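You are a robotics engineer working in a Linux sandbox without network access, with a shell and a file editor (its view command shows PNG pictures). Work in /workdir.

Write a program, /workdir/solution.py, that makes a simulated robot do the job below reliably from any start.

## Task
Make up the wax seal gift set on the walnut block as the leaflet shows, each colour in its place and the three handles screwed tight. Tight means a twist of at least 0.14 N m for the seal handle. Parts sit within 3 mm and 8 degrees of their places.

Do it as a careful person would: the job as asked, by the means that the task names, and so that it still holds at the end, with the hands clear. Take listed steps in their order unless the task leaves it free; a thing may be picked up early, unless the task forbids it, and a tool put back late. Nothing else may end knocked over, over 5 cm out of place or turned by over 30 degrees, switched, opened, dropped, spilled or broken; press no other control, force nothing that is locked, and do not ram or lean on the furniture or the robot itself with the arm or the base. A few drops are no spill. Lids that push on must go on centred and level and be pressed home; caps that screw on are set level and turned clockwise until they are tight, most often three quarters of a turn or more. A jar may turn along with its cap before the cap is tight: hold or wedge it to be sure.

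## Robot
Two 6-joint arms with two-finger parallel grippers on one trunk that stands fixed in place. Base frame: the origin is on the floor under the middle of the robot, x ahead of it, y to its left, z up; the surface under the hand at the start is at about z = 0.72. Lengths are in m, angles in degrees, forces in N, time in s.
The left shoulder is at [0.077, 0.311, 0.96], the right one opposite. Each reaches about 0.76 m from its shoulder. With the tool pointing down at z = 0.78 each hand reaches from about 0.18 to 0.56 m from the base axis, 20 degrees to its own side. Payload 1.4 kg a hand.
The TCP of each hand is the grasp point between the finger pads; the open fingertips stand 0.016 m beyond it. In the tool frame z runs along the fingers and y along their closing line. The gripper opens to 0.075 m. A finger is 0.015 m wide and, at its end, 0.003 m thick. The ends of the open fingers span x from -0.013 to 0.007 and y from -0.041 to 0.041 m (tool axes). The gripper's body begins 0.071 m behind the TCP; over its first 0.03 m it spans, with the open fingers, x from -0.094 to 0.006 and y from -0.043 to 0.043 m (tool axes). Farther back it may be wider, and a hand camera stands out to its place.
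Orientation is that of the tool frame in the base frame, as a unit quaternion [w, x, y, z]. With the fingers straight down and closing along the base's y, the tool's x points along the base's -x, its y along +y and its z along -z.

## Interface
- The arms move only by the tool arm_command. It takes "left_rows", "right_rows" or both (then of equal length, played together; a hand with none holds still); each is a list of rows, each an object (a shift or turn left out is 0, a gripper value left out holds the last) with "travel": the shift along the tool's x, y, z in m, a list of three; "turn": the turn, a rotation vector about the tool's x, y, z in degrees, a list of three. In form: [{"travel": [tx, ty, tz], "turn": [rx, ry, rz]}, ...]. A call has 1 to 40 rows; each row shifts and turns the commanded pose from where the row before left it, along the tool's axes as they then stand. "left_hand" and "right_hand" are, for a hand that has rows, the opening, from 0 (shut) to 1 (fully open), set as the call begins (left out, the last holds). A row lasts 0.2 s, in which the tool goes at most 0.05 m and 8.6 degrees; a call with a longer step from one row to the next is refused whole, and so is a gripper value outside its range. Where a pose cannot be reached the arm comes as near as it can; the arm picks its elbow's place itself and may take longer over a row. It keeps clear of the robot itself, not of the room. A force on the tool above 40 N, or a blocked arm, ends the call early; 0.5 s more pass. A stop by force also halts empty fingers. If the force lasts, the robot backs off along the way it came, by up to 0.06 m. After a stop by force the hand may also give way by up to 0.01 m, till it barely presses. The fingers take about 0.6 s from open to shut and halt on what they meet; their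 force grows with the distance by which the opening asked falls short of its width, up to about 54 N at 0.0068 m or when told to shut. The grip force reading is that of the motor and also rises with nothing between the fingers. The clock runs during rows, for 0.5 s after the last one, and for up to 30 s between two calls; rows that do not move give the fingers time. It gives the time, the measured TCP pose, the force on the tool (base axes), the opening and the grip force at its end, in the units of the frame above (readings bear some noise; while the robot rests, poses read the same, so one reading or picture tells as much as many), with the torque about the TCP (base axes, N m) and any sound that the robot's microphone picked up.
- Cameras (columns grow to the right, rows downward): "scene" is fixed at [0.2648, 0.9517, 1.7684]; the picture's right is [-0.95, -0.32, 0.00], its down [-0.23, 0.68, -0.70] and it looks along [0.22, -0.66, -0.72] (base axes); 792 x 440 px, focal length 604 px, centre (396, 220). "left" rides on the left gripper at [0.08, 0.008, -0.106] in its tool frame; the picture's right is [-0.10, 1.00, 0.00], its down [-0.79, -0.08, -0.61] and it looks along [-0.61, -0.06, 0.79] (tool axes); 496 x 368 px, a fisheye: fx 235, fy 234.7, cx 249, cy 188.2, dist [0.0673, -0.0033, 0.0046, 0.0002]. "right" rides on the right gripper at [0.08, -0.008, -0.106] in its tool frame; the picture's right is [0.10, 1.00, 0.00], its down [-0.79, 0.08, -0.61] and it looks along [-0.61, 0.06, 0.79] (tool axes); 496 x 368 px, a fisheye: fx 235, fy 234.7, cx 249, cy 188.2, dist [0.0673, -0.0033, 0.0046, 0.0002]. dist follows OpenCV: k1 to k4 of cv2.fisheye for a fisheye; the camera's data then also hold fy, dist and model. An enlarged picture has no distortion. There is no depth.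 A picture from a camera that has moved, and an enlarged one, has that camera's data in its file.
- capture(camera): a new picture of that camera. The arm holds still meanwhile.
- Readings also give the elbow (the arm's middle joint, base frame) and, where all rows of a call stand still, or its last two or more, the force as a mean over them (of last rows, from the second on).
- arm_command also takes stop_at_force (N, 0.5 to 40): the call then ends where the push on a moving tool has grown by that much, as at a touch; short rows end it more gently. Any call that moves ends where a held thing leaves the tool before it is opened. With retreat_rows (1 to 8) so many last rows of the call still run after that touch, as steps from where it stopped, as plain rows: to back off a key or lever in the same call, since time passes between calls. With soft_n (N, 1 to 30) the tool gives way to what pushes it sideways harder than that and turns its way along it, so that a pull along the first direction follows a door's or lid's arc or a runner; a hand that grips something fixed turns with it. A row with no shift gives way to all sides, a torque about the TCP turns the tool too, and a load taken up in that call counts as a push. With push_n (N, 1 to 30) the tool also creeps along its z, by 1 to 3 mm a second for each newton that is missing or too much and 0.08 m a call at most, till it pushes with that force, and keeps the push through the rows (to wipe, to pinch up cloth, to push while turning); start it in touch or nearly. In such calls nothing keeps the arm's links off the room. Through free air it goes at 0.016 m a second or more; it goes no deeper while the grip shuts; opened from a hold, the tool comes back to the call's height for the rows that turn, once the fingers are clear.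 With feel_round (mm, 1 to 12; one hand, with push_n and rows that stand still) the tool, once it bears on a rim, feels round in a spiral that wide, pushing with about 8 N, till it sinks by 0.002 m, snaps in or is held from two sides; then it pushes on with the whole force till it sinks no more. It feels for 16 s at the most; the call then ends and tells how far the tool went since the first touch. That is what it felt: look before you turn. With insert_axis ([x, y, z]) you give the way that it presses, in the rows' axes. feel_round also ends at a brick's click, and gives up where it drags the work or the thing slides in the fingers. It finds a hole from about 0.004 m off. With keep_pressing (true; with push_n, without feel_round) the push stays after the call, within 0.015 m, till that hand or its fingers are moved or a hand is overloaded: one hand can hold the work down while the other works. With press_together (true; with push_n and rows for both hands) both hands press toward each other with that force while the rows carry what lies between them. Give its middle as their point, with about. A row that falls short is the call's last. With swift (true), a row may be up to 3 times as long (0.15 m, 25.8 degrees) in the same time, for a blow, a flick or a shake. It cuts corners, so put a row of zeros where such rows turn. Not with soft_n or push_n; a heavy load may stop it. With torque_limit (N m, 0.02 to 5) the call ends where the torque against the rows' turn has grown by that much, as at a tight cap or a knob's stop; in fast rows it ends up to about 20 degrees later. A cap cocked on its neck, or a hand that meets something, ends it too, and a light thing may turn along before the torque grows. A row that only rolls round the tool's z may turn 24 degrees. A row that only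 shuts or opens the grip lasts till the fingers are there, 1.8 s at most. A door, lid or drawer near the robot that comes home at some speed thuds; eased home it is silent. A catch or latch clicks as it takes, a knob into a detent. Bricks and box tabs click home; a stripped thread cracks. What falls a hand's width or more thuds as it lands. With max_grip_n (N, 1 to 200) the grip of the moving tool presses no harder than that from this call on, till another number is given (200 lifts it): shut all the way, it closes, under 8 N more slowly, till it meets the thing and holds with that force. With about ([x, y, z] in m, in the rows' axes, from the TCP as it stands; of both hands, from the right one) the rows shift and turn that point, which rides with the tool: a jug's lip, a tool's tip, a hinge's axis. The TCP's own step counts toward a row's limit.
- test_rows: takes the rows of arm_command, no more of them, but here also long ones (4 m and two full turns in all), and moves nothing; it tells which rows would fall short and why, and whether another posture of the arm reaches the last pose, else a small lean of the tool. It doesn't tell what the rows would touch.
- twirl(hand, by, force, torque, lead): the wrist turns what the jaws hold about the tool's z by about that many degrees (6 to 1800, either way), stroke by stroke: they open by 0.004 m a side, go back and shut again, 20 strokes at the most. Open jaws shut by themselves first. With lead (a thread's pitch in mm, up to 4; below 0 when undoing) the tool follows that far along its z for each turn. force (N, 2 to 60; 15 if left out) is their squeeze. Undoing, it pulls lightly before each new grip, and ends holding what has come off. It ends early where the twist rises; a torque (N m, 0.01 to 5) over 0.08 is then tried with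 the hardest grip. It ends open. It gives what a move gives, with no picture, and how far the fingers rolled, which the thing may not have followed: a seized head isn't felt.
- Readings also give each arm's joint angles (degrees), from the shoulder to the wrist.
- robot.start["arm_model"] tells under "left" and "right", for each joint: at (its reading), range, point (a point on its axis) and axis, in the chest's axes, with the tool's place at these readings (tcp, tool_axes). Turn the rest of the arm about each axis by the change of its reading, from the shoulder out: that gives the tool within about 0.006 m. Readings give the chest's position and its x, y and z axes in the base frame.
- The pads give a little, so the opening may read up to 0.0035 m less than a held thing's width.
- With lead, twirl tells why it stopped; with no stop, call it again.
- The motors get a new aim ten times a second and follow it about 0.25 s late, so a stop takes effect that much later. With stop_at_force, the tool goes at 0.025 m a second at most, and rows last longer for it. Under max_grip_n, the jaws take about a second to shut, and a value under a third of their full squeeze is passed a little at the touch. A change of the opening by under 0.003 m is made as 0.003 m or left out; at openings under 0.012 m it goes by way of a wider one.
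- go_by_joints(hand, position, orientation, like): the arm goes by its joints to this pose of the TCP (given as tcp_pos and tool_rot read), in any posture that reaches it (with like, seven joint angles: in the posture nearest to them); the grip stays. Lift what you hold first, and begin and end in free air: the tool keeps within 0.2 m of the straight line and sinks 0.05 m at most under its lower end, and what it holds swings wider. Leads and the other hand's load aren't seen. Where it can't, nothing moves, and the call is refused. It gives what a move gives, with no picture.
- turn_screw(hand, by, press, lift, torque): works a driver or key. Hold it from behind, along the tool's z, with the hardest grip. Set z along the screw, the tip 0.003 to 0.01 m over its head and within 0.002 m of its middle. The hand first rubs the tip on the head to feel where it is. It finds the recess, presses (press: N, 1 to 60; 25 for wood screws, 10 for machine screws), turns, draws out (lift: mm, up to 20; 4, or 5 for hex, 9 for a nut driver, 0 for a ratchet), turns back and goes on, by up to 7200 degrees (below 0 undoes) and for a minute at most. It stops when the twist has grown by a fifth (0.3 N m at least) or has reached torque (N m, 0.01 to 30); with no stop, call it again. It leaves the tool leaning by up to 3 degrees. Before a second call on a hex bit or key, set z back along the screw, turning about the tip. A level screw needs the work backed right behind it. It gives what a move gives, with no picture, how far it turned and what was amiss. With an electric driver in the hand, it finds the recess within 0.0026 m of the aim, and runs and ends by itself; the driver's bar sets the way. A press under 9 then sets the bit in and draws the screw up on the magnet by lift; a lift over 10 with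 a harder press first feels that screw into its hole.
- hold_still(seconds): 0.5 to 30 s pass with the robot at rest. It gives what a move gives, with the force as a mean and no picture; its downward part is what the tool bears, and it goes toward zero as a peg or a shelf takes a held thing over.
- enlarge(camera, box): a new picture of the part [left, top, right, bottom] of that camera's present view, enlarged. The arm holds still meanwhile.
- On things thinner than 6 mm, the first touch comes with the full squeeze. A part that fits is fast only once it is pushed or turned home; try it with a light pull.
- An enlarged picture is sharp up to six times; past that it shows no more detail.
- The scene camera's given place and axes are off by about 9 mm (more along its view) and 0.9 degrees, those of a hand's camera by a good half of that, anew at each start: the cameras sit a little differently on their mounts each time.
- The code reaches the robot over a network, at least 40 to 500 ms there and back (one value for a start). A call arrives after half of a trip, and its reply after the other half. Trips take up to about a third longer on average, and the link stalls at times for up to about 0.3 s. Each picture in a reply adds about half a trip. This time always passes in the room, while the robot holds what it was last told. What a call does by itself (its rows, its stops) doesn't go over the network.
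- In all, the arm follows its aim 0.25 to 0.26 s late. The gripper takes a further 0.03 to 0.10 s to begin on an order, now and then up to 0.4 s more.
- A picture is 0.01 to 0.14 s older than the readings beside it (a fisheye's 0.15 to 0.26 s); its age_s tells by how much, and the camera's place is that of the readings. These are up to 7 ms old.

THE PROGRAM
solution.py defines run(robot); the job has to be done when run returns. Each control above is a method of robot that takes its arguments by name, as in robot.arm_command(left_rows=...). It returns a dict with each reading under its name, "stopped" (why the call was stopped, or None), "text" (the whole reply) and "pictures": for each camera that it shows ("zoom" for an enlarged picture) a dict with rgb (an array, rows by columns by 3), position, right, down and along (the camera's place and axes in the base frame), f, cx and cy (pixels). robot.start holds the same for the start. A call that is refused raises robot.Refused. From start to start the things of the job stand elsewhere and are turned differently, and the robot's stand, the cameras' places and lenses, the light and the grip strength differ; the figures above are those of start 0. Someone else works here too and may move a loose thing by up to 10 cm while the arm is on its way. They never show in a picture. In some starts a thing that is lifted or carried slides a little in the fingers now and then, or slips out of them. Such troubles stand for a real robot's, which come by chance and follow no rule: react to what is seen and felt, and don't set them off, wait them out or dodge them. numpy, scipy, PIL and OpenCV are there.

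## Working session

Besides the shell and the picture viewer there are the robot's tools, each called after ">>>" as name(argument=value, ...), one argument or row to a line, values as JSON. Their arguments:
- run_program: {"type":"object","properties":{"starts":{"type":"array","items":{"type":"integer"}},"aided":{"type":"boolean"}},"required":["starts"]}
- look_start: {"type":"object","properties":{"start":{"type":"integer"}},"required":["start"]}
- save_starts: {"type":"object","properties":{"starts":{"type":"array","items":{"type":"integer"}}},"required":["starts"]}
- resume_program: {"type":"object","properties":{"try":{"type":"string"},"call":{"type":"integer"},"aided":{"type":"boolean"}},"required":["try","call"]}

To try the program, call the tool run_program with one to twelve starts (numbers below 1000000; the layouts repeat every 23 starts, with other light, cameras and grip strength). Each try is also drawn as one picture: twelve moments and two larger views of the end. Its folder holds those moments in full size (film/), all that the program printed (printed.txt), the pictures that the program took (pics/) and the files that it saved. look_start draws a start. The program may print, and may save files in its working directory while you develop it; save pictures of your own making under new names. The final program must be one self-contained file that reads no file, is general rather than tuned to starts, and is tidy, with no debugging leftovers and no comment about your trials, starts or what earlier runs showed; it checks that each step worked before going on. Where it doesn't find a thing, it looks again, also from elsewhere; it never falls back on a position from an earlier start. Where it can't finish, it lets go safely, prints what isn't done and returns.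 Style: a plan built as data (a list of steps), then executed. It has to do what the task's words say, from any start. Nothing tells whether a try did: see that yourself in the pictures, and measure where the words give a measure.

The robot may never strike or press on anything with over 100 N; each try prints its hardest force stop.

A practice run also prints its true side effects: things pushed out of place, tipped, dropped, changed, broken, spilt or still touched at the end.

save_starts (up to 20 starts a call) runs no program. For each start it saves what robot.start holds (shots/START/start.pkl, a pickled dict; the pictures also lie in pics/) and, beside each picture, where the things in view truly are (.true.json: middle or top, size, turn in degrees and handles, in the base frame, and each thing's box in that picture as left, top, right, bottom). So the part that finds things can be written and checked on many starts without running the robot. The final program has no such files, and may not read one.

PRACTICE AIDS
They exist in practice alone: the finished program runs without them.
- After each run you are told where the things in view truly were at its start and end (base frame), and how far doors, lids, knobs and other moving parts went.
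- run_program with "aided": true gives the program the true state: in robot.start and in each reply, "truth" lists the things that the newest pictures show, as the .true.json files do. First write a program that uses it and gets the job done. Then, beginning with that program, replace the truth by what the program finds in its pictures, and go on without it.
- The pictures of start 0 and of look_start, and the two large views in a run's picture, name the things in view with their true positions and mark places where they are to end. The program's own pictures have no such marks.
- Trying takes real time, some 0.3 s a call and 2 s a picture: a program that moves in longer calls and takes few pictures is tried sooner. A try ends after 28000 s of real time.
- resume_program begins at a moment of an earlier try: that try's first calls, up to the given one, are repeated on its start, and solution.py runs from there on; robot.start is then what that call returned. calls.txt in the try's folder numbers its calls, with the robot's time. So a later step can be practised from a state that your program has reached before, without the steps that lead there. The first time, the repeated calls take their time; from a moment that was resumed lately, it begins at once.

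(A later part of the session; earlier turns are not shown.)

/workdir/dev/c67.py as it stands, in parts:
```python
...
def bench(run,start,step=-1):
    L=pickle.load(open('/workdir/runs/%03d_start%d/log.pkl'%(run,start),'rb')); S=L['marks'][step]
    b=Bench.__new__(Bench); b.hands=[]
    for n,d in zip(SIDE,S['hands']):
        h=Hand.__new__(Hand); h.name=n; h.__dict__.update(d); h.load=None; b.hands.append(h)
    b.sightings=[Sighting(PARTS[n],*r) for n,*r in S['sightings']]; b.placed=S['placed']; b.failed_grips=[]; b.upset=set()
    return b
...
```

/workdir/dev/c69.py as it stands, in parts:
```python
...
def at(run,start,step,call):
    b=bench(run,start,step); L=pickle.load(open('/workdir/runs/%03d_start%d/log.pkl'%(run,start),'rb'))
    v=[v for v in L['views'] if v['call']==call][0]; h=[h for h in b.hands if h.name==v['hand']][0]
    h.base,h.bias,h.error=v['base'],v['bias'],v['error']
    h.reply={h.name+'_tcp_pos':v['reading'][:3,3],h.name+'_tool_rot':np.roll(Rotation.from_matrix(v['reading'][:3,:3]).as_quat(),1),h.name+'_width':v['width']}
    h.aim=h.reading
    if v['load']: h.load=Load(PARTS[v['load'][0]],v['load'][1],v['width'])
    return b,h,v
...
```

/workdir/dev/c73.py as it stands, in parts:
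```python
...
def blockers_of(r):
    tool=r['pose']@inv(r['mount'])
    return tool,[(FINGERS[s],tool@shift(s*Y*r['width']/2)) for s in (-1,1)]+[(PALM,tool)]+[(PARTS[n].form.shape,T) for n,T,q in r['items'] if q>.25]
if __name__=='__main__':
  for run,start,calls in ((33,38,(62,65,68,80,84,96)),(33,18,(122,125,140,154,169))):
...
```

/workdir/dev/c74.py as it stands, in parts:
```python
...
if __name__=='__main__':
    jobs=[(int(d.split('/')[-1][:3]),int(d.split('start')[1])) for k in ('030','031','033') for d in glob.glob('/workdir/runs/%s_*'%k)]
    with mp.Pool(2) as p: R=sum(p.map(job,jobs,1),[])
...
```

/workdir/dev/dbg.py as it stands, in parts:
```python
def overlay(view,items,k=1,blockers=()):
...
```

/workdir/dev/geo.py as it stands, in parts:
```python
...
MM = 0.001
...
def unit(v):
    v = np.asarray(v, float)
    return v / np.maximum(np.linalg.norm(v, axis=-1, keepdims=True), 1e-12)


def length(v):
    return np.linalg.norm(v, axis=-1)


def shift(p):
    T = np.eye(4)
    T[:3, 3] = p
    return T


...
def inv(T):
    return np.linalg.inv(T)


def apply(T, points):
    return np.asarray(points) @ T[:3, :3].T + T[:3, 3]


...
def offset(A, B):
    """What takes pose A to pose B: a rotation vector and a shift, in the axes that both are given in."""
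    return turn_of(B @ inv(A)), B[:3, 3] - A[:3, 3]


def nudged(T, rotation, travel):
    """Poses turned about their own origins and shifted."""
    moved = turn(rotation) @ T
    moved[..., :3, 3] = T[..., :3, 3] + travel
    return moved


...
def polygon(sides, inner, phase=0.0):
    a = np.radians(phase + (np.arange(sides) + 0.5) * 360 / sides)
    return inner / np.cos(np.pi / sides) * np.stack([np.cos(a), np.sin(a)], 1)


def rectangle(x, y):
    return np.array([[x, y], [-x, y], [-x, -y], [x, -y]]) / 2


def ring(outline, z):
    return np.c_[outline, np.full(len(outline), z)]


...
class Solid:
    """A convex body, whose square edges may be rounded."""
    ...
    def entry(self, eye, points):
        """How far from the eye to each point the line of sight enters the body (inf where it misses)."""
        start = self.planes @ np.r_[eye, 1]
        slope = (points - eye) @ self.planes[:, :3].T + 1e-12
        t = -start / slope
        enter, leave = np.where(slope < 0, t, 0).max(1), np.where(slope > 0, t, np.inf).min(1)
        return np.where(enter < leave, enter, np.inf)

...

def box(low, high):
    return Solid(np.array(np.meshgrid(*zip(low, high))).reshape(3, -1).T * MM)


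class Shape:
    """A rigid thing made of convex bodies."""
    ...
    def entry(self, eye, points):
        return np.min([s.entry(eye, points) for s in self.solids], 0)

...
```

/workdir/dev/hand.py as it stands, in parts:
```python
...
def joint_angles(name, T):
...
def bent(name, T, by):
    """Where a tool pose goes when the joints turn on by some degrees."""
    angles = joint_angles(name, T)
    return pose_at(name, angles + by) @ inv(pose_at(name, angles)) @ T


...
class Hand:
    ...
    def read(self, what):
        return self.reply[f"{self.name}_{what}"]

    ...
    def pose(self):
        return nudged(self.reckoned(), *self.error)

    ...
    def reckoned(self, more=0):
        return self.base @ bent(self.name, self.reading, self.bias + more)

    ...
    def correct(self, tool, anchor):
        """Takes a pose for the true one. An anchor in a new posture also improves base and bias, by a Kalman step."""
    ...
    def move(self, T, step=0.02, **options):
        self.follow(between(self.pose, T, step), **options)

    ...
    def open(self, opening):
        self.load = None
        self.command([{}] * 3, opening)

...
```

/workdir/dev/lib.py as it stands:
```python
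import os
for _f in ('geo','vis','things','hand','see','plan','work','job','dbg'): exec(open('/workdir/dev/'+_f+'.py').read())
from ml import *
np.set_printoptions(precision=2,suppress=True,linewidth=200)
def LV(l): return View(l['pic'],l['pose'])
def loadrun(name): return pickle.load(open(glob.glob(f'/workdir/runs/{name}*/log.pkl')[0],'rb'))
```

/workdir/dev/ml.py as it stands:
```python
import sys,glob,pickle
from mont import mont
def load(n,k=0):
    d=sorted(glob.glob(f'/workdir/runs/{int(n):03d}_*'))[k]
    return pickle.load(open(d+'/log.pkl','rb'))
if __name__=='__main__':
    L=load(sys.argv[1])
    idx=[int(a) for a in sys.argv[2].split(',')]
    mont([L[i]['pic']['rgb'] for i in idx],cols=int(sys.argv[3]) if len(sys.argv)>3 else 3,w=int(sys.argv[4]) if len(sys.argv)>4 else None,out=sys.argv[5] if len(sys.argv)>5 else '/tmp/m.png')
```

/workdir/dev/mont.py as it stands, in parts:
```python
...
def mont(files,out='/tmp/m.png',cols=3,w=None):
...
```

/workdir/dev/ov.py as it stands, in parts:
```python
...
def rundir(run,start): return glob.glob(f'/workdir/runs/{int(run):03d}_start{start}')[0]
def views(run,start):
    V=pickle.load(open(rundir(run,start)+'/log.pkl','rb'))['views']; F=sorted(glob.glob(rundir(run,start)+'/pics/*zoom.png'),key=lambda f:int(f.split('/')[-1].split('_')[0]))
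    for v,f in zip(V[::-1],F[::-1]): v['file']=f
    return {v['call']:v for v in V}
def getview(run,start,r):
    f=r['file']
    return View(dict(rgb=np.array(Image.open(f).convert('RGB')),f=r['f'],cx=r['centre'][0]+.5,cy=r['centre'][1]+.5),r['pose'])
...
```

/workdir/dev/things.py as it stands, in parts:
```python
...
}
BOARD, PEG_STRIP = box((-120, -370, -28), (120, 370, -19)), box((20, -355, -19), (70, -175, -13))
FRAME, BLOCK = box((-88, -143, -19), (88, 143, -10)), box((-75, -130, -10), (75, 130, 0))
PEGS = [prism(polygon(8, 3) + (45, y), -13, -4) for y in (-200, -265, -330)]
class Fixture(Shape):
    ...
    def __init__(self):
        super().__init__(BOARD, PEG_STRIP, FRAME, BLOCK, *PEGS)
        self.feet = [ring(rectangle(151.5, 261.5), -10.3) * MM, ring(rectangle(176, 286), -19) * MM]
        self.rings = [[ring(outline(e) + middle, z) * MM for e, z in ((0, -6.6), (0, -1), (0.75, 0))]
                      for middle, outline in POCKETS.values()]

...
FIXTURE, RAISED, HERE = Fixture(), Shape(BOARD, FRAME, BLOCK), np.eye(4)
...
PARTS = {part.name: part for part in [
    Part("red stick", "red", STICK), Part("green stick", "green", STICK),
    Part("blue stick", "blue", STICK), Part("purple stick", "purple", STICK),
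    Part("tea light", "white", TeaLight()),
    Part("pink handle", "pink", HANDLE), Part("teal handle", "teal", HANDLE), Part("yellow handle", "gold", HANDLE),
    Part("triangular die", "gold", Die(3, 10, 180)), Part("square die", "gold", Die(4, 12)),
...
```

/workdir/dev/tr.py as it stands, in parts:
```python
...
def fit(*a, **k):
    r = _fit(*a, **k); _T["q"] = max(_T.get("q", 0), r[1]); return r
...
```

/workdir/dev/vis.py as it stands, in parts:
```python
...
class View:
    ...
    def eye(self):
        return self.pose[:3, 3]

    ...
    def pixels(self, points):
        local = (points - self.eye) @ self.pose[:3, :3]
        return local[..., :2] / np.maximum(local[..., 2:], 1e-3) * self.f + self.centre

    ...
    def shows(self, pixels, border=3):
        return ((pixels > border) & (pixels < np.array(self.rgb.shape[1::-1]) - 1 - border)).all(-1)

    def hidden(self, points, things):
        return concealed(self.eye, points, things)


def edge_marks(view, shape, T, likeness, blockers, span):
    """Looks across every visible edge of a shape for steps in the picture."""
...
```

```bash
cd /workdir/dev && export OMP_NUM_THREADS=1 && cat > c76.py <<'E'
"""replay with partial board anchors"""
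from c73 import *
from c67 import bench
import multiprocessing as mp
KIT=Shape(*FIXTURE.solids)
SIG=float(os.environ.get('SIG',1.3))
def cork(view): return np.clip((view.tone[...,1]+view.tone[...,2]-.45)/.35,0,1)
class Marks:
    middle=np.zeros(3)
    def __init__(s,view,blockers,gap):
        p,a,o=KIT.edges(view.eye,gap); k=view.shows(view.pixels(p))&((p-view.eye)@view.pose[:3,2]>.02); k[k]=~view.hidden(p[k],blockers); s.found=[p[k],a[k],o[k]]
    def edges(s,eye,gap): return s.found
def by_board(v,tool,point,bl):
    span=MM*v.f/length(point-v.eye); like=cork(v); marks=Marks(v,bl,1.*MM)
    if len(marks.found[0])<15: return None
    P,score=max((fit(v,marks,shift(v.pose[:3,:2]@[x,y]*MM),.7,5,[],like,max(3,span*mm),HERE,tool[:3,3]) for x,y,mm in [(0,0,2),(0,0,5),*ring(polygon(6,5),2.5),*ring(polygon(10,11),2.5)]),key=lambda f:f[1])
    m=edge_marks(v,marks,P,like,[],2)
    if m is None: return None
    points,normal,place,weight=m; w=(weight*np.exp(-.5*(place/1.2)**2)).max(1)
    sight=unit(points-v.eye); across=np.c_[normal,np.zeros(len(w))]@v.pose[:3,:3].T; across=unit(across-sight*((across*sight).sum(1)/(sight@v.pose[:3,2]))[:,None]*0-v.pose[:3,2]*((across*sight).sum(1)/(sight@v.pose[:3,2]))[:,None])
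    J=np.c_[across,np.radians(np.cross(points-tool[:3,3],across)/MM)]
    return inv(P)@tool,score,J.T@(J*w[:,None])/SIG**2,len(w)
R0=np.diag([1.5]*3+[.45]*3)**2
def job(a):
    run,start=a; V=views(run,start); b=bench(run,start,1); H={h.name:h for h in b.hands}; out=[]; first=pickle.load(open(rundir(run,start)+'/log.pkl','rb'))['marks'][1]['call']
    last={}
    for c,r in V.items():
        if c<=first or 'point' not in r: continue
        h=H[r['hand']]; rd=r['reading']; h.reply={h.name+'_tcp_pos':rd[:3,3],h.name+'_tool_rot':np.roll(Rotation.from_matrix(rd[:3,:3]).as_quat(),1),h.name+'_width':r['width']}; h.aim=h.reading; h.error=np.zeros((2,3))
        old,bl=blockers_of(r); before=h.reckoned(); m=None; v=None
        if r['shown']:
            if r['shown']>.25 and not any('handle' in n and n in r['placed'] for n,_,_ in r['items']): h.correct(old,True)
            tool=old
        else:
            v=getview(run,start,r); v.pose=before@h.mount; move=before@inv(old); bl=[(s,move@T) for s,T in bl]
            m=by_board(v,before,r['point'],bl); tool=before
            if m and m[1]>.45:
                T,score,N,n=m
                def gap(T):
                    rot,tv=offset(h.reckoned(),T); return np.r_[tv/MM,rot]
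                S=inv(N+1e-4*np.eye(6)); Hm=np.c_[np.eye(6)[:,:3],np.transpose([gap(h.reckoned(more)) for more in np.eye(6)])]
                C=Hm@h.doubt@Hm.T+R0; y=gap(T); chi=y@inv(C+S)@y; ang=joint_angles(h.name,h.reading)
                post=C@inv(C+S)@y; tool=nudged(before,post[3:],post[:3]*MM); m=m+(chi,)
                if all(abs(ang-o).max()>8 for o in h.anchors):
                    K=h.doubt@Hm.T@inv(C+S); st=K@y; h.base,h.bias=shift(st[:3]*MM)@h.base,h.bias+st[3:]; h.doubt=h.doubt-K@Hm@h.doubt; h.anchors.append(ang)
        rec=dict(run=run,start=start,call=c,shown=r['shown'],m=m,before=before,tool=tool,old=old,oldbefore=r['base']@bent(h.name,rd,r['bias']),dist=length(r['point']-r['pose'][:3,3]),parts=[])
        for p in SIZE.get((run,start,c),[]): rec['parts'].append(p)
        out.append(rec)
    return out
SIZE={}
for p in pickle.load(open('c74.pkl','rb')): SIZE.setdefault((p['run'],p['start'],p['call']),[]).append(p)
if __name__=='__main__':
    jobs=[(int(d.split('/')[-1][:3]),int(d.split('start')[1])) for k in ('030','031','033') for d in glob.glob('/workdir/runs/%s_*'%k)]
    with mp.Pool(2) as p: R=sum(p.map(job,jobs,1),[])
    pickle.dump(R,open('c76.pkl','wb')); print(len(R))
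E
cat > c77.py <<'E'
from lib import *
R=pickle.load(open('c76.pkl','rb'))
def mid(part,T):
    c=part.form.shape.corners
    return apply(T,(c.min(0)+c.max(0))/2)
def kind(n): return n.split()[-1] if 'tri' not in n else 'tri'
def st(x): x=np.array(x); return '%4.1f ±%3.1f (%4.1f,%5.1f)'%(np.median(x),1.48*np.median(abs(x-np.median(x))),np.percentile(abs(x),95),abs(x).max()) if len(x) else '-'
M=[r for r in R if r['m']]; print('board views',len(M),'of',sum(not r['shown'] for r in R),'score pct',np.percentile([r['m'][1] for r in M],[5,25,50,75]),'chi',np.percentile([r['m'][4] for r in M if len(r['m'])>4],[50,75,90,95,99,100]))
B=[r for r in R if r['shown']>.15]
for k in ('oldbefore','before'): print('innovation at block',k,st([length(offset(r[k],r['old'])[1])*1e3 for r in B]))
for k in ('stick','light','die','handle'):
  for use in ('old','before','tool'):
    d=[];lat=[]
    for r in R:
        for p in r['parts']:
            if r['shown'] or kind(p['name'])!=k: continue
            part=PARTS[p['name']]; mv=r[use]@inv(r['old']); m=apply(mv,mid(part,p['F'])); s=unit(m-apply(mv,p['eye'])); e=p['tr']-m
            d.append(e[2]/s[2]*1e3); lat.append(length(e-s*(e@s))*1e3)
    print('%-6s %-6s n%3d'%(k,use,len(d)),'ground minus size depth',st(d),'lateral',st(lat))
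E
time python3 c76.py; python3 c77.py
```

```text
3396
board views 946 of 1027 score pct [0.52 0.63 0.71 0.82] chi [  3.02   6.48  18.16  27.21  71.02 362.92]
innovation at block oldbefore  2.1 ±1.2 ( 4.4, 10.2)
innovation at block before  2.8 ±1.3 ( 5.1, 11.4)
stick  old    n201 ground minus size depth  0.5 ±2.5 ( 5.5, 11.9) lateral  3.4 ±1.7 ( 6.5, 10.6)
stick  before n201 ground minus size depth  1.1 ±2.0 ( 5.8, 11.9) lateral  2.3 ±1.5 ( 4.7,  9.6)
stick  tool   n201 ground minus size depth  1.6 ±2.1 ( 6.7, 11.6) lateral  1.3 ±0.9 ( 5.3,  9.7)
light  old    n 41 ground minus size depth  2.0 ±1.5 ( 3.8,  5.0) lateral  3.1 ±1.8 ( 6.9,  8.0)
light  before n 41 ground minus size depth  2.5 ±1.7 ( 4.8,  6.4) lateral  2.2 ±1.5 ( 4.6,  6.3)
light  tool   n 41 ground minus size depth  2.3 ±0.9 ( 6.5,  9.7) lateral  1.2 ±0.7 ( 5.0,  8.7)
die    old    n105 ground minus size depth  0.3 ±2.4 ( 9.0, 17.2) lateral  4.8 ±3.1 (12.4, 16.2)
die    before n105 ground minus size depth  1.3 ±2.4 ( 6.2, 16.2) lateral  2.8 ±1.9 ( 5.8, 12.9)
die    tool   n105 ground minus size depth  2.2 ±2.5 ( 9.2, 20.2) lateral  1.2 ±0.7 ( 6.5, 10.3)
handle old    n206 ground minus size depth -1.6 ±1.9 ( 6.2, 15.6) lateral  4.8 ±2.4 ( 9.8, 12.8)
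handle before n206 ground minus size depth -0.4 ±2.1 ( 6.4, 19.1) lateral  3.0 ±1.7 ( 6.1,  8.0)
handle tool   n206 ground minus size depth  0.3 ±2.0 ( 6.5, 40.4) lateral  1.4 ±0.9 ( 4.2, 11.5)
real	0m43.950s
user	1m23.664s
sys	0m1.270s
```

```bash
cd /workdir/dev && export OMP_NUM_THREADS=1 && cat > c78.py <<'E'
from ov import *
R=pickle.load(open('c76.pkl','rb'))
M=[r for r in R if r['m'] and len(r['m'])>4]
M.sort(key=lambda r:-r['m'][4]); ims=[]
for r in M[:40:3][:12]:
    V=views(r['run'],r['start']); v=getview(r['run'],r['start'],V[r['call']]); mount=V[r['call']]['mount']; v.pose=r['m'][0]@mount
    rot,tv=offset(r['before'],r['m'][0]); print(r['run'],r['start'],r['call'],'q%.2f n%d chi%.0f'%(r['m'][1],r['m'][3],r['m'][4]),rot.round(1),(tv*1e3).round(1))
    im=overlay(v,[(FIXTURE,HERE,(0,255,255))]); p,a,o=Shape(*FIXTURE.solids).edges(v.eye,.001); px=v.pixels(p); im=np.ascontiguousarray(v.rgb.copy())
    for q in px[v.shows(px)]: cv2.circle(im,tuple(int(x) for x in q),2,(0,255,255),-1)
    ims.append(im)
mont(ims,cols=4,w=330)
E
python3 c78.py
```

```text
30 9 302 q0.82 n133 chi363 [ 0.2  0.3 -0. ] [ -7.7  -9.8 -33.6]
31 77 259 q0.61 n122 chi129 [-0.1  0.2 -0. ] [ 13.3   0.  -20.2]
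31 76 539 q0.63 n102 chi92 [-0.2  1.  -0.1] [ 16.7  -0.4 -18.9]
31 76 536 q0.55 n80 chi75 [-0.   1.2  0.1] [ 19.6   2.2 -20.4]
30 1 314 q0.58 n195 chi57 [ 0.2  2.6 -0.2] [ 4.9 -2.1 14.4]
30 3 371 q0.72 n90 chi52 [ 0.2  0.7 -0.2] [ 12.9  -0.  -13.4]
30 34 353 q0.68 n412 chi49 [ 0.6  1.9 -0. ] [ 1.5 13.9  7.4]
31 69 325 q0.74 n83 chi48 [-0.2  0.9  0. ] [ 14.5   0.  -13.9]
31 72 366 q0.67 n79 chi41 [ 0.1  1.4 -0.2] [ 15.7  -0.  -17.2]
30 34 647 q0.65 n23 chi38 [-0.2  0.1 -0.2] [  0.5 -11.1   1. ]
30 10 57 q0.68 n329 chi34 [ 0.2 -0.8 -0.1] [ 6.5 11.9  4.1]
30 3 394 q0.93 n47 chi33 [ 0.3  0.3 -0. ] [ 11.6  -0.  -14.8]
```

View /tmp/m.png

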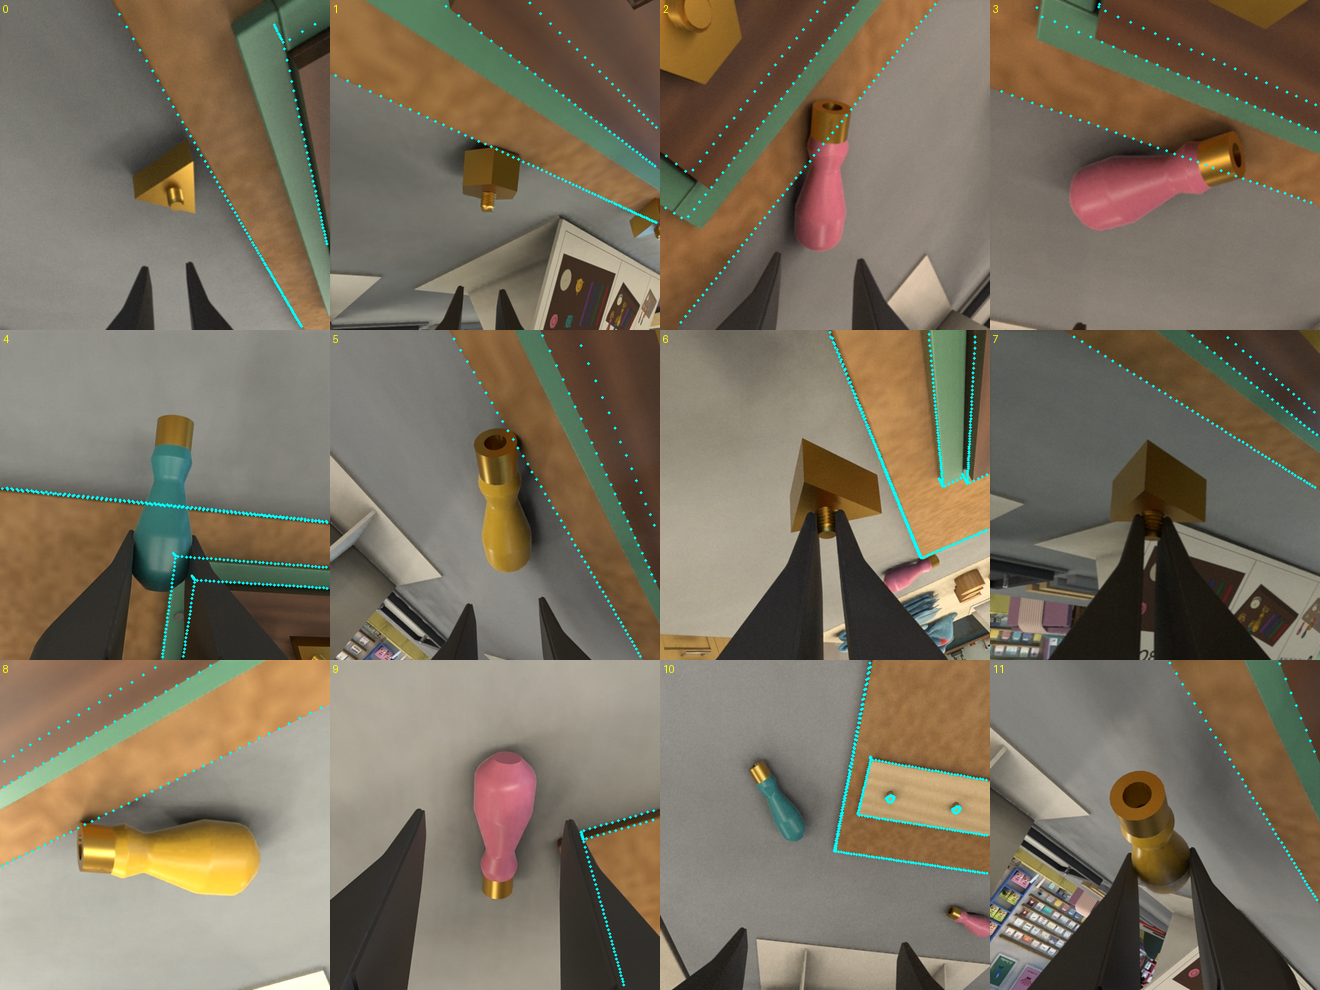

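```bash
cd /workdir/dev && export OMP_NUM_THREADS=1 && python3 -c "
import json,glob
for t in json.load(open(glob.glob('../shots/0/pics/*scene*.true.json')[0])):
    if 'board' in t['name'] or 'block' in t['name']: print(t)
"
cat > c79.py <<'E'
"""residuals of fixture edges in views localised by the block"""
from c73 import *
import multiprocessing as mp
EDG={}
for nm,S in (('board',BOARD),('strip',PEG_STRIP),('frame',FRAME),('block',BLOCK)):
    lo,hi=S.corners.min(0),S.corners.max(0)
    for ax in (0,1):
        for sg,val in (('-',lo[ax]),('+',hi[ax])):
            for lv,z in (('top',hi[2]),('foot',lo[2])):
                t=np.arange(lo[1-ax]+.004,hi[1-ax]-.004,.002); P=np.zeros((len(t),3)); P[:,ax]=val; P[:,1-ax]=t; P[:,2]=z; EDG[nm,'xy'[ax]+sg,lv]=(P,np.eye(3)[1-ax],np.eye(3)[ax]*(1 if sg=='+' else -1))
class One:
    def __init__(s,P,a): s.f=P,np.tile(a,(len(P),1)),np.zeros(len(P),bool)
    def edges(s,e,g): return s.f
def job(a):
    run,start=a; V=views(run,start); out=[]; first=pickle.load(open(rundir(run,start)+'/log.pkl','rb'))['marks'][9]['call']
    for c,r in V.items():
        if r.get('shown',0)<.3 or c>first: continue
        v=getview(run,start,r); tool,bl=blockers_of(r); bl+=[(PARTS[k].form.shape,P) for k,P in r['placed'].items()]
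        for k,(P,al,outw) in EDG.items():
            keep=FIXTURE.entry(v.eye,P+outw*2e-4+Z*2e-4)>.995
            if keep.sum()<12: continue
            sp=MM*v.f/length(P-v.eye).min(); m=edge_marks(v,One(P[keep],al),HERE,None,bl,2.5*sp)
            if m is None: continue
            pts,nrm,place,w=m; px=v.pixels(pts); do=((v.pixels(pts+outw*MM)-px)*nrm).sum(1); dz=((v.pixels(pts+Z*MM)-px)*nrm).sum(1); sc=np.hypot(do,dz)*np.sign(do+1e-9)
            cand=np.arange(-2.5,2.5,.05); s=[(w*np.exp(-.5*((place-d*sc[:,None])/.8)**2)).max(1).mean() for d in cand]
            if max(s)>.3: out.append((k,cand[np.argmax(s)],np.mean(do/sc),np.mean(dz/sc),max(s),len(pts)))
    return out
if __name__=='__main__':
    jobs=[(int(d.split('/')[-1][:3]),int(d.split('start')[1])) for k in ('030','031') for d in glob.glob('/workdir/runs/%s_*'%k)]
    with mp.Pool(2) as p: R=sum(p.map(job,jobs,1),[])
    for k in EDG:
        Q=np.array([r[1:] for r in R if r[0]==k])
        if len(Q)>8:
            x=np.zeros(2)
            for _ in range(8):
                w=1/(1+((Q[:,0]-Q[:,1:3]@x)/.4)**2); x=np.linalg.solve(Q[:,1:3].T@(Q[:,1:3]*w[:,None])+.05*np.eye(2),Q[:,1:3].T@(w*Q[:,0]))
            print(k,len(Q),'median %.2f'%np.median(Q[:,0]),'out,up',x.round(2),'mad %.2f'%np.median(abs(Q[:,0]-Q[:,1:3]@x)),'dirs',Q[:,1:3].mean(0).round(2),Q[:,1:3].std(0).round(2),'q%.2f'%Q[:,3].mean())
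E
python3 c79.py
```

```text
('board', 'x-', 'top') 81 median 0.15 out,up [ 0.06 -0.33] mad 0.11 dirs [ 0.82 -0.37] [0.16 0.39] q0.86
('board', 'x-', 'foot') 70 median -0.70 out,up [-0.54  0.49] mad 0.11 dirs [ 0.83 -0.49] [0.16 0.22] q0.88
('board', 'x+', 'top') 504 median -0.30 out,up [-0.19 -0.25] mad 0.08 dirs [0.53 0.84] [0.12 0.09] q0.90
('board', 'y-', 'top') 28 median -0.25 out,up [-0.66  0.  ] mad 0.20 dirs [0.28 0.93] [0.23 0.1 ] q0.78
('board', 'y+', 'top') 27 median 0.05 out,up [ 1.61 -0.28] mad 0.17 dirs [0.25 0.72] [0.17 0.62] q0.85
('strip', 'x-', 'top') 59 median 0.15 out,up [-0.24 -0.66] mad 0.09 dirs [ 0.71 -0.64] [0.22 0.21] q0.87
('strip', 'x-', 'foot') 61 median 0.30 out,up [ 0.27 -0.16] mad 0.26 dirs [ 0.71 -0.64] [0.22 0.21] q0.68
('strip', 'x+', 'top') 63 median -0.15 out,up [-0.23  0.02] mad 0.07 dirs [0.62 0.73] [0.23 0.18] q0.87
('strip', 'y-', 'top') 16 median -0.40 out,up [ 0.54 -0.37] mad 0.42 dirs [0.13 0.99] [0.02 0.  ] q0.67
('strip', 'y+', 'top') 33 median -0.15 out,up [-0.09 -0.18] mad 0.10 dirs [ 0.88 -0.07] [0.22 0.4 ] q0.96
('strip', 'y+', 'foot') 12 median 0.12 out,up [0.14 0.11] mad 0.16 dirs [ 0.83 -0.31] [0.25 0.39] q0.90
('frame', 'x-', 'top') 98 median 1.65 out,up [ 1.79 -0.34] mad 0.21 dirs [ 0.81 -0.42] [0.18 0.35] q0.87
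('frame', 'x-', 'foot') 95 median 0.75 out,up [1.06 0.18] mad 0.16 dirs [ 0.83 -0.46] [0.18 0.26] q0.92
('frame', 'x+', 'top') 184 median 1.35 out,up [0.86 1.05] mad 0.19 dirs [0.69 0.71] [0.09 0.09] q0.93
('frame', 'y-', 'top') 60 median 1.62 out,up [ 1.79 -0.33] mad 0.15 dirs [ 0.88 -0.05] [0.12 0.45] q0.93
('frame', 'y-', 'foot') 41 median 0.40 out,up [ 0.31 -0.65] mad 0.36 dirs [ 0.94 -0.29] [0.08 0.17] q0.91
('frame', 'y+', 'top') 319 median 1.45 out,up [ 1.7  -0.37] mad 0.12 dirs [0.88 0.25] [0.14 0.39] q0.93
('frame', 'y+', 'foot') 65 median 0.50 out,up [0.76 0.21] mad 0.27 dirs [ 0.84 -0.37] [0.23 0.33] q0.93
('block', 'x-', 'top') 327 median -0.00 out,up [-0.01 -0.09] mad 0.05 dirs [ 0.86 -0.43] [0.14 0.23] q0.94
('block', 'x-', 'foot') 246 median 0.50 out,up [0.93 0.09] mad 0.24 dirs [ 0.85 -0.47] [0.14 0.19] q0.90
('block', 'x+', 'top') 534 median 0.20 out,up [0.11 0.11] mad 0.10 dirs [0.53 0.83] [0.15 0.11] q0.91
('block', 'y-', 'top') 90 median 0.05 out,up [0.06 0.03] mad 0.13 dirs [0.65 0.22] [0.33 0.65] q0.83
('block', 'y-', 'foot') 43 median 0.75 out,up [ 0.6  -0.58] mad 0.12 dirs [ 0.9  -0.36] [0.12 0.2 ] q0.94
('block', 'y+', 'top') 344 median -0.00 out,up [-0.   -0.06] mad 0.09 dirs [0.87 0.23] [0.16 0.41] q0.95
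('block', 'y+', 'foot') 72 median 0.27 out,up [ 0.01 -0.42] mad 0.60 dirs [ 0.81 -0.4 ] [0.25 0.33] q0.94Traceback (most recent call last):
  File "<string>", line 4, in <module>
    if 'board' in t['name'] or 'block' in t['name']: print(t)
                  ~^^^^^^^^
TypeError: string indices must be integers, not 'str'
```

```bash
cd /workdir/dev && export OMP_NUM_THREADS=1 && python3 - <<'E'
def sub(f,a,b):
    s=open(f).read(); assert s.count(a)==1,(f,a,s.count(a)); open(f,'w').write(s.replace(a,b))
sub('geo.py','''def box(low, high):
    return Solid(np.array(np.meshgrid(*zip(low, high))).reshape(3, -1).T * MM)''','''def box(low, high, rounding=0.0):
    return Solid(np.array(np.meshgrid(*zip(low, high))).reshape(3, -1).T * MM, rounding * MM)''')
sub('things.py','box((-120, -370, -28), (120, 370, -19)), box((20, -355, -19), (70, -175, -13))','box((-120, -370, -28), (120, 370, -19), 1), box((20, -355, -19), (70, -175, -13), 0.6)')
sub('things.py','box((-88, -143, -19), (88, 143, -10))','box((-89.8, -144.8, -19), (89.8, 144.8, -10.3))')
sub('things.py','rectangle(176, 286), -19','rectangle(178, 287.5), -19')
E
grep -n "^KIT" c76.py; python3 c76.py; python3 c77.py; python3 c78.py
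```

```text
5:KIT=Shape(*FIXTURE.solids)
3396
board views 946 of 1027 score pct [0.57 0.68 0.75 0.83] chi [  2.2    3.88   6.68   8.59  15.88 351.24]
innovation at block oldbefore  2.1 ±1.2 ( 4.4, 10.2)
innovation at block before  2.6 ±1.2 ( 4.8, 11.3)
stick  old    n201 ground minus size depth  0.5 ±2.5 ( 5.5, 11.9) lateral  3.4 ±1.7 ( 6.5, 10.6)
stick  before n201 ground minus size depth  0.8 ±2.1 ( 5.7, 12.0) lateral  2.3 ±1.4 ( 4.6,  9.3)
stick  tool   n201 ground minus size depth  1.1 ±1.6 ( 3.6, 11.5) lateral  0.9 ±0.5 ( 3.8, 11.3)
light  old    n 41 ground minus size depth  2.0 ±1.5 ( 3.8,  5.0) lateral  3.1 ±1.8 ( 6.9,  8.0)
light  before n 41 ground minus size depth  2.1 ±1.5 ( 4.3,  5.7) lateral  2.2 ±1.4 ( 4.5,  6.0)
light  tool   n 41 ground minus size depth  1.8 ±0.8 ( 4.3,  5.9) lateral  0.9 ±0.4 ( 4.0,  6.0)
die    old    n105 ground minus size depth  0.3 ±2.4 ( 9.0, 17.2) lateral  4.8 ±3.1 (12.4, 16.2)
die    before n105 ground minus size depth  1.2 ±1.9 ( 5.3, 15.2) lateral  2.2 ±1.4 ( 5.4, 10.8)
die    tool   n105 ground minus size depth  1.6 ±1.7 ( 3.9, 11.9) lateral  0.9 ±0.3 ( 3.1, 11.0)
handle old    n206 ground minus size depth -1.6 ±1.9 ( 6.2, 15.6) lateral  4.8 ±2.4 ( 9.8, 12.8)
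handle before n206 ground minus size depth -1.2 ±1.9 ( 5.8, 17.8) lateral  2.9 ±1.6 ( 5.4,  6.9)
handle tool   n206 ground minus size depth -0.4 ±1.6 ( 5.0, 45.3) lateral  1.0 ±0.7 ( 3.2, 13.5)
31 69 236 q0.81 n109 chi351 [ 0.2 -0.2 -0.1] [-16.6  -0.  -34.8]
30 1 123 q0.74 n75 chi55 [0.4 0.8 0.1] [ 2.9 11.5 -5.2]
31 73 359 q0.79 n66 chi39 [-0.4  0.3 -0. ] [ 1.8 -9.7 -3.9]
33 15 60 q0.70 n305 chi16 [ 0.1 -0.6  0. ] [2.7 7.7 3.8]
30 34 313 q0.50 n204 chi15 [-1.5  0.1  0.1] [ 1.5  6.9 -2.1]
31 73 58 q0.81 n234 chi15 [ 0.8 -0.4 -0. ] [7.7 1.6 4.6]
31 75 59 q0.67 n260 chi14 [ 0.5 -0.3  0.1] [7.3 4.  1.2]
31 80 57 q0.65 n340 chi12 [ 0.1 -0.1 -0. ] [1.5 5.5 5.5]
30 34 58 q0.66 n342 chi12 [ 0.1 -0.   0.1] [2.4 6.4 5.4]
31 80 278 q0.61 n517 chi11 [ 0.7 -0.1  0.3] [ 0.4  4.5 -1.6]
33 18 57 q0.70 n304 chi10 [ 0.1 -0.3 -0.1] [2.7 3.7 5.2]
31 72 56 q0.66 n323 chi10 [-0.  -0.2  0.1] [1.6 6.6 2.6]
```

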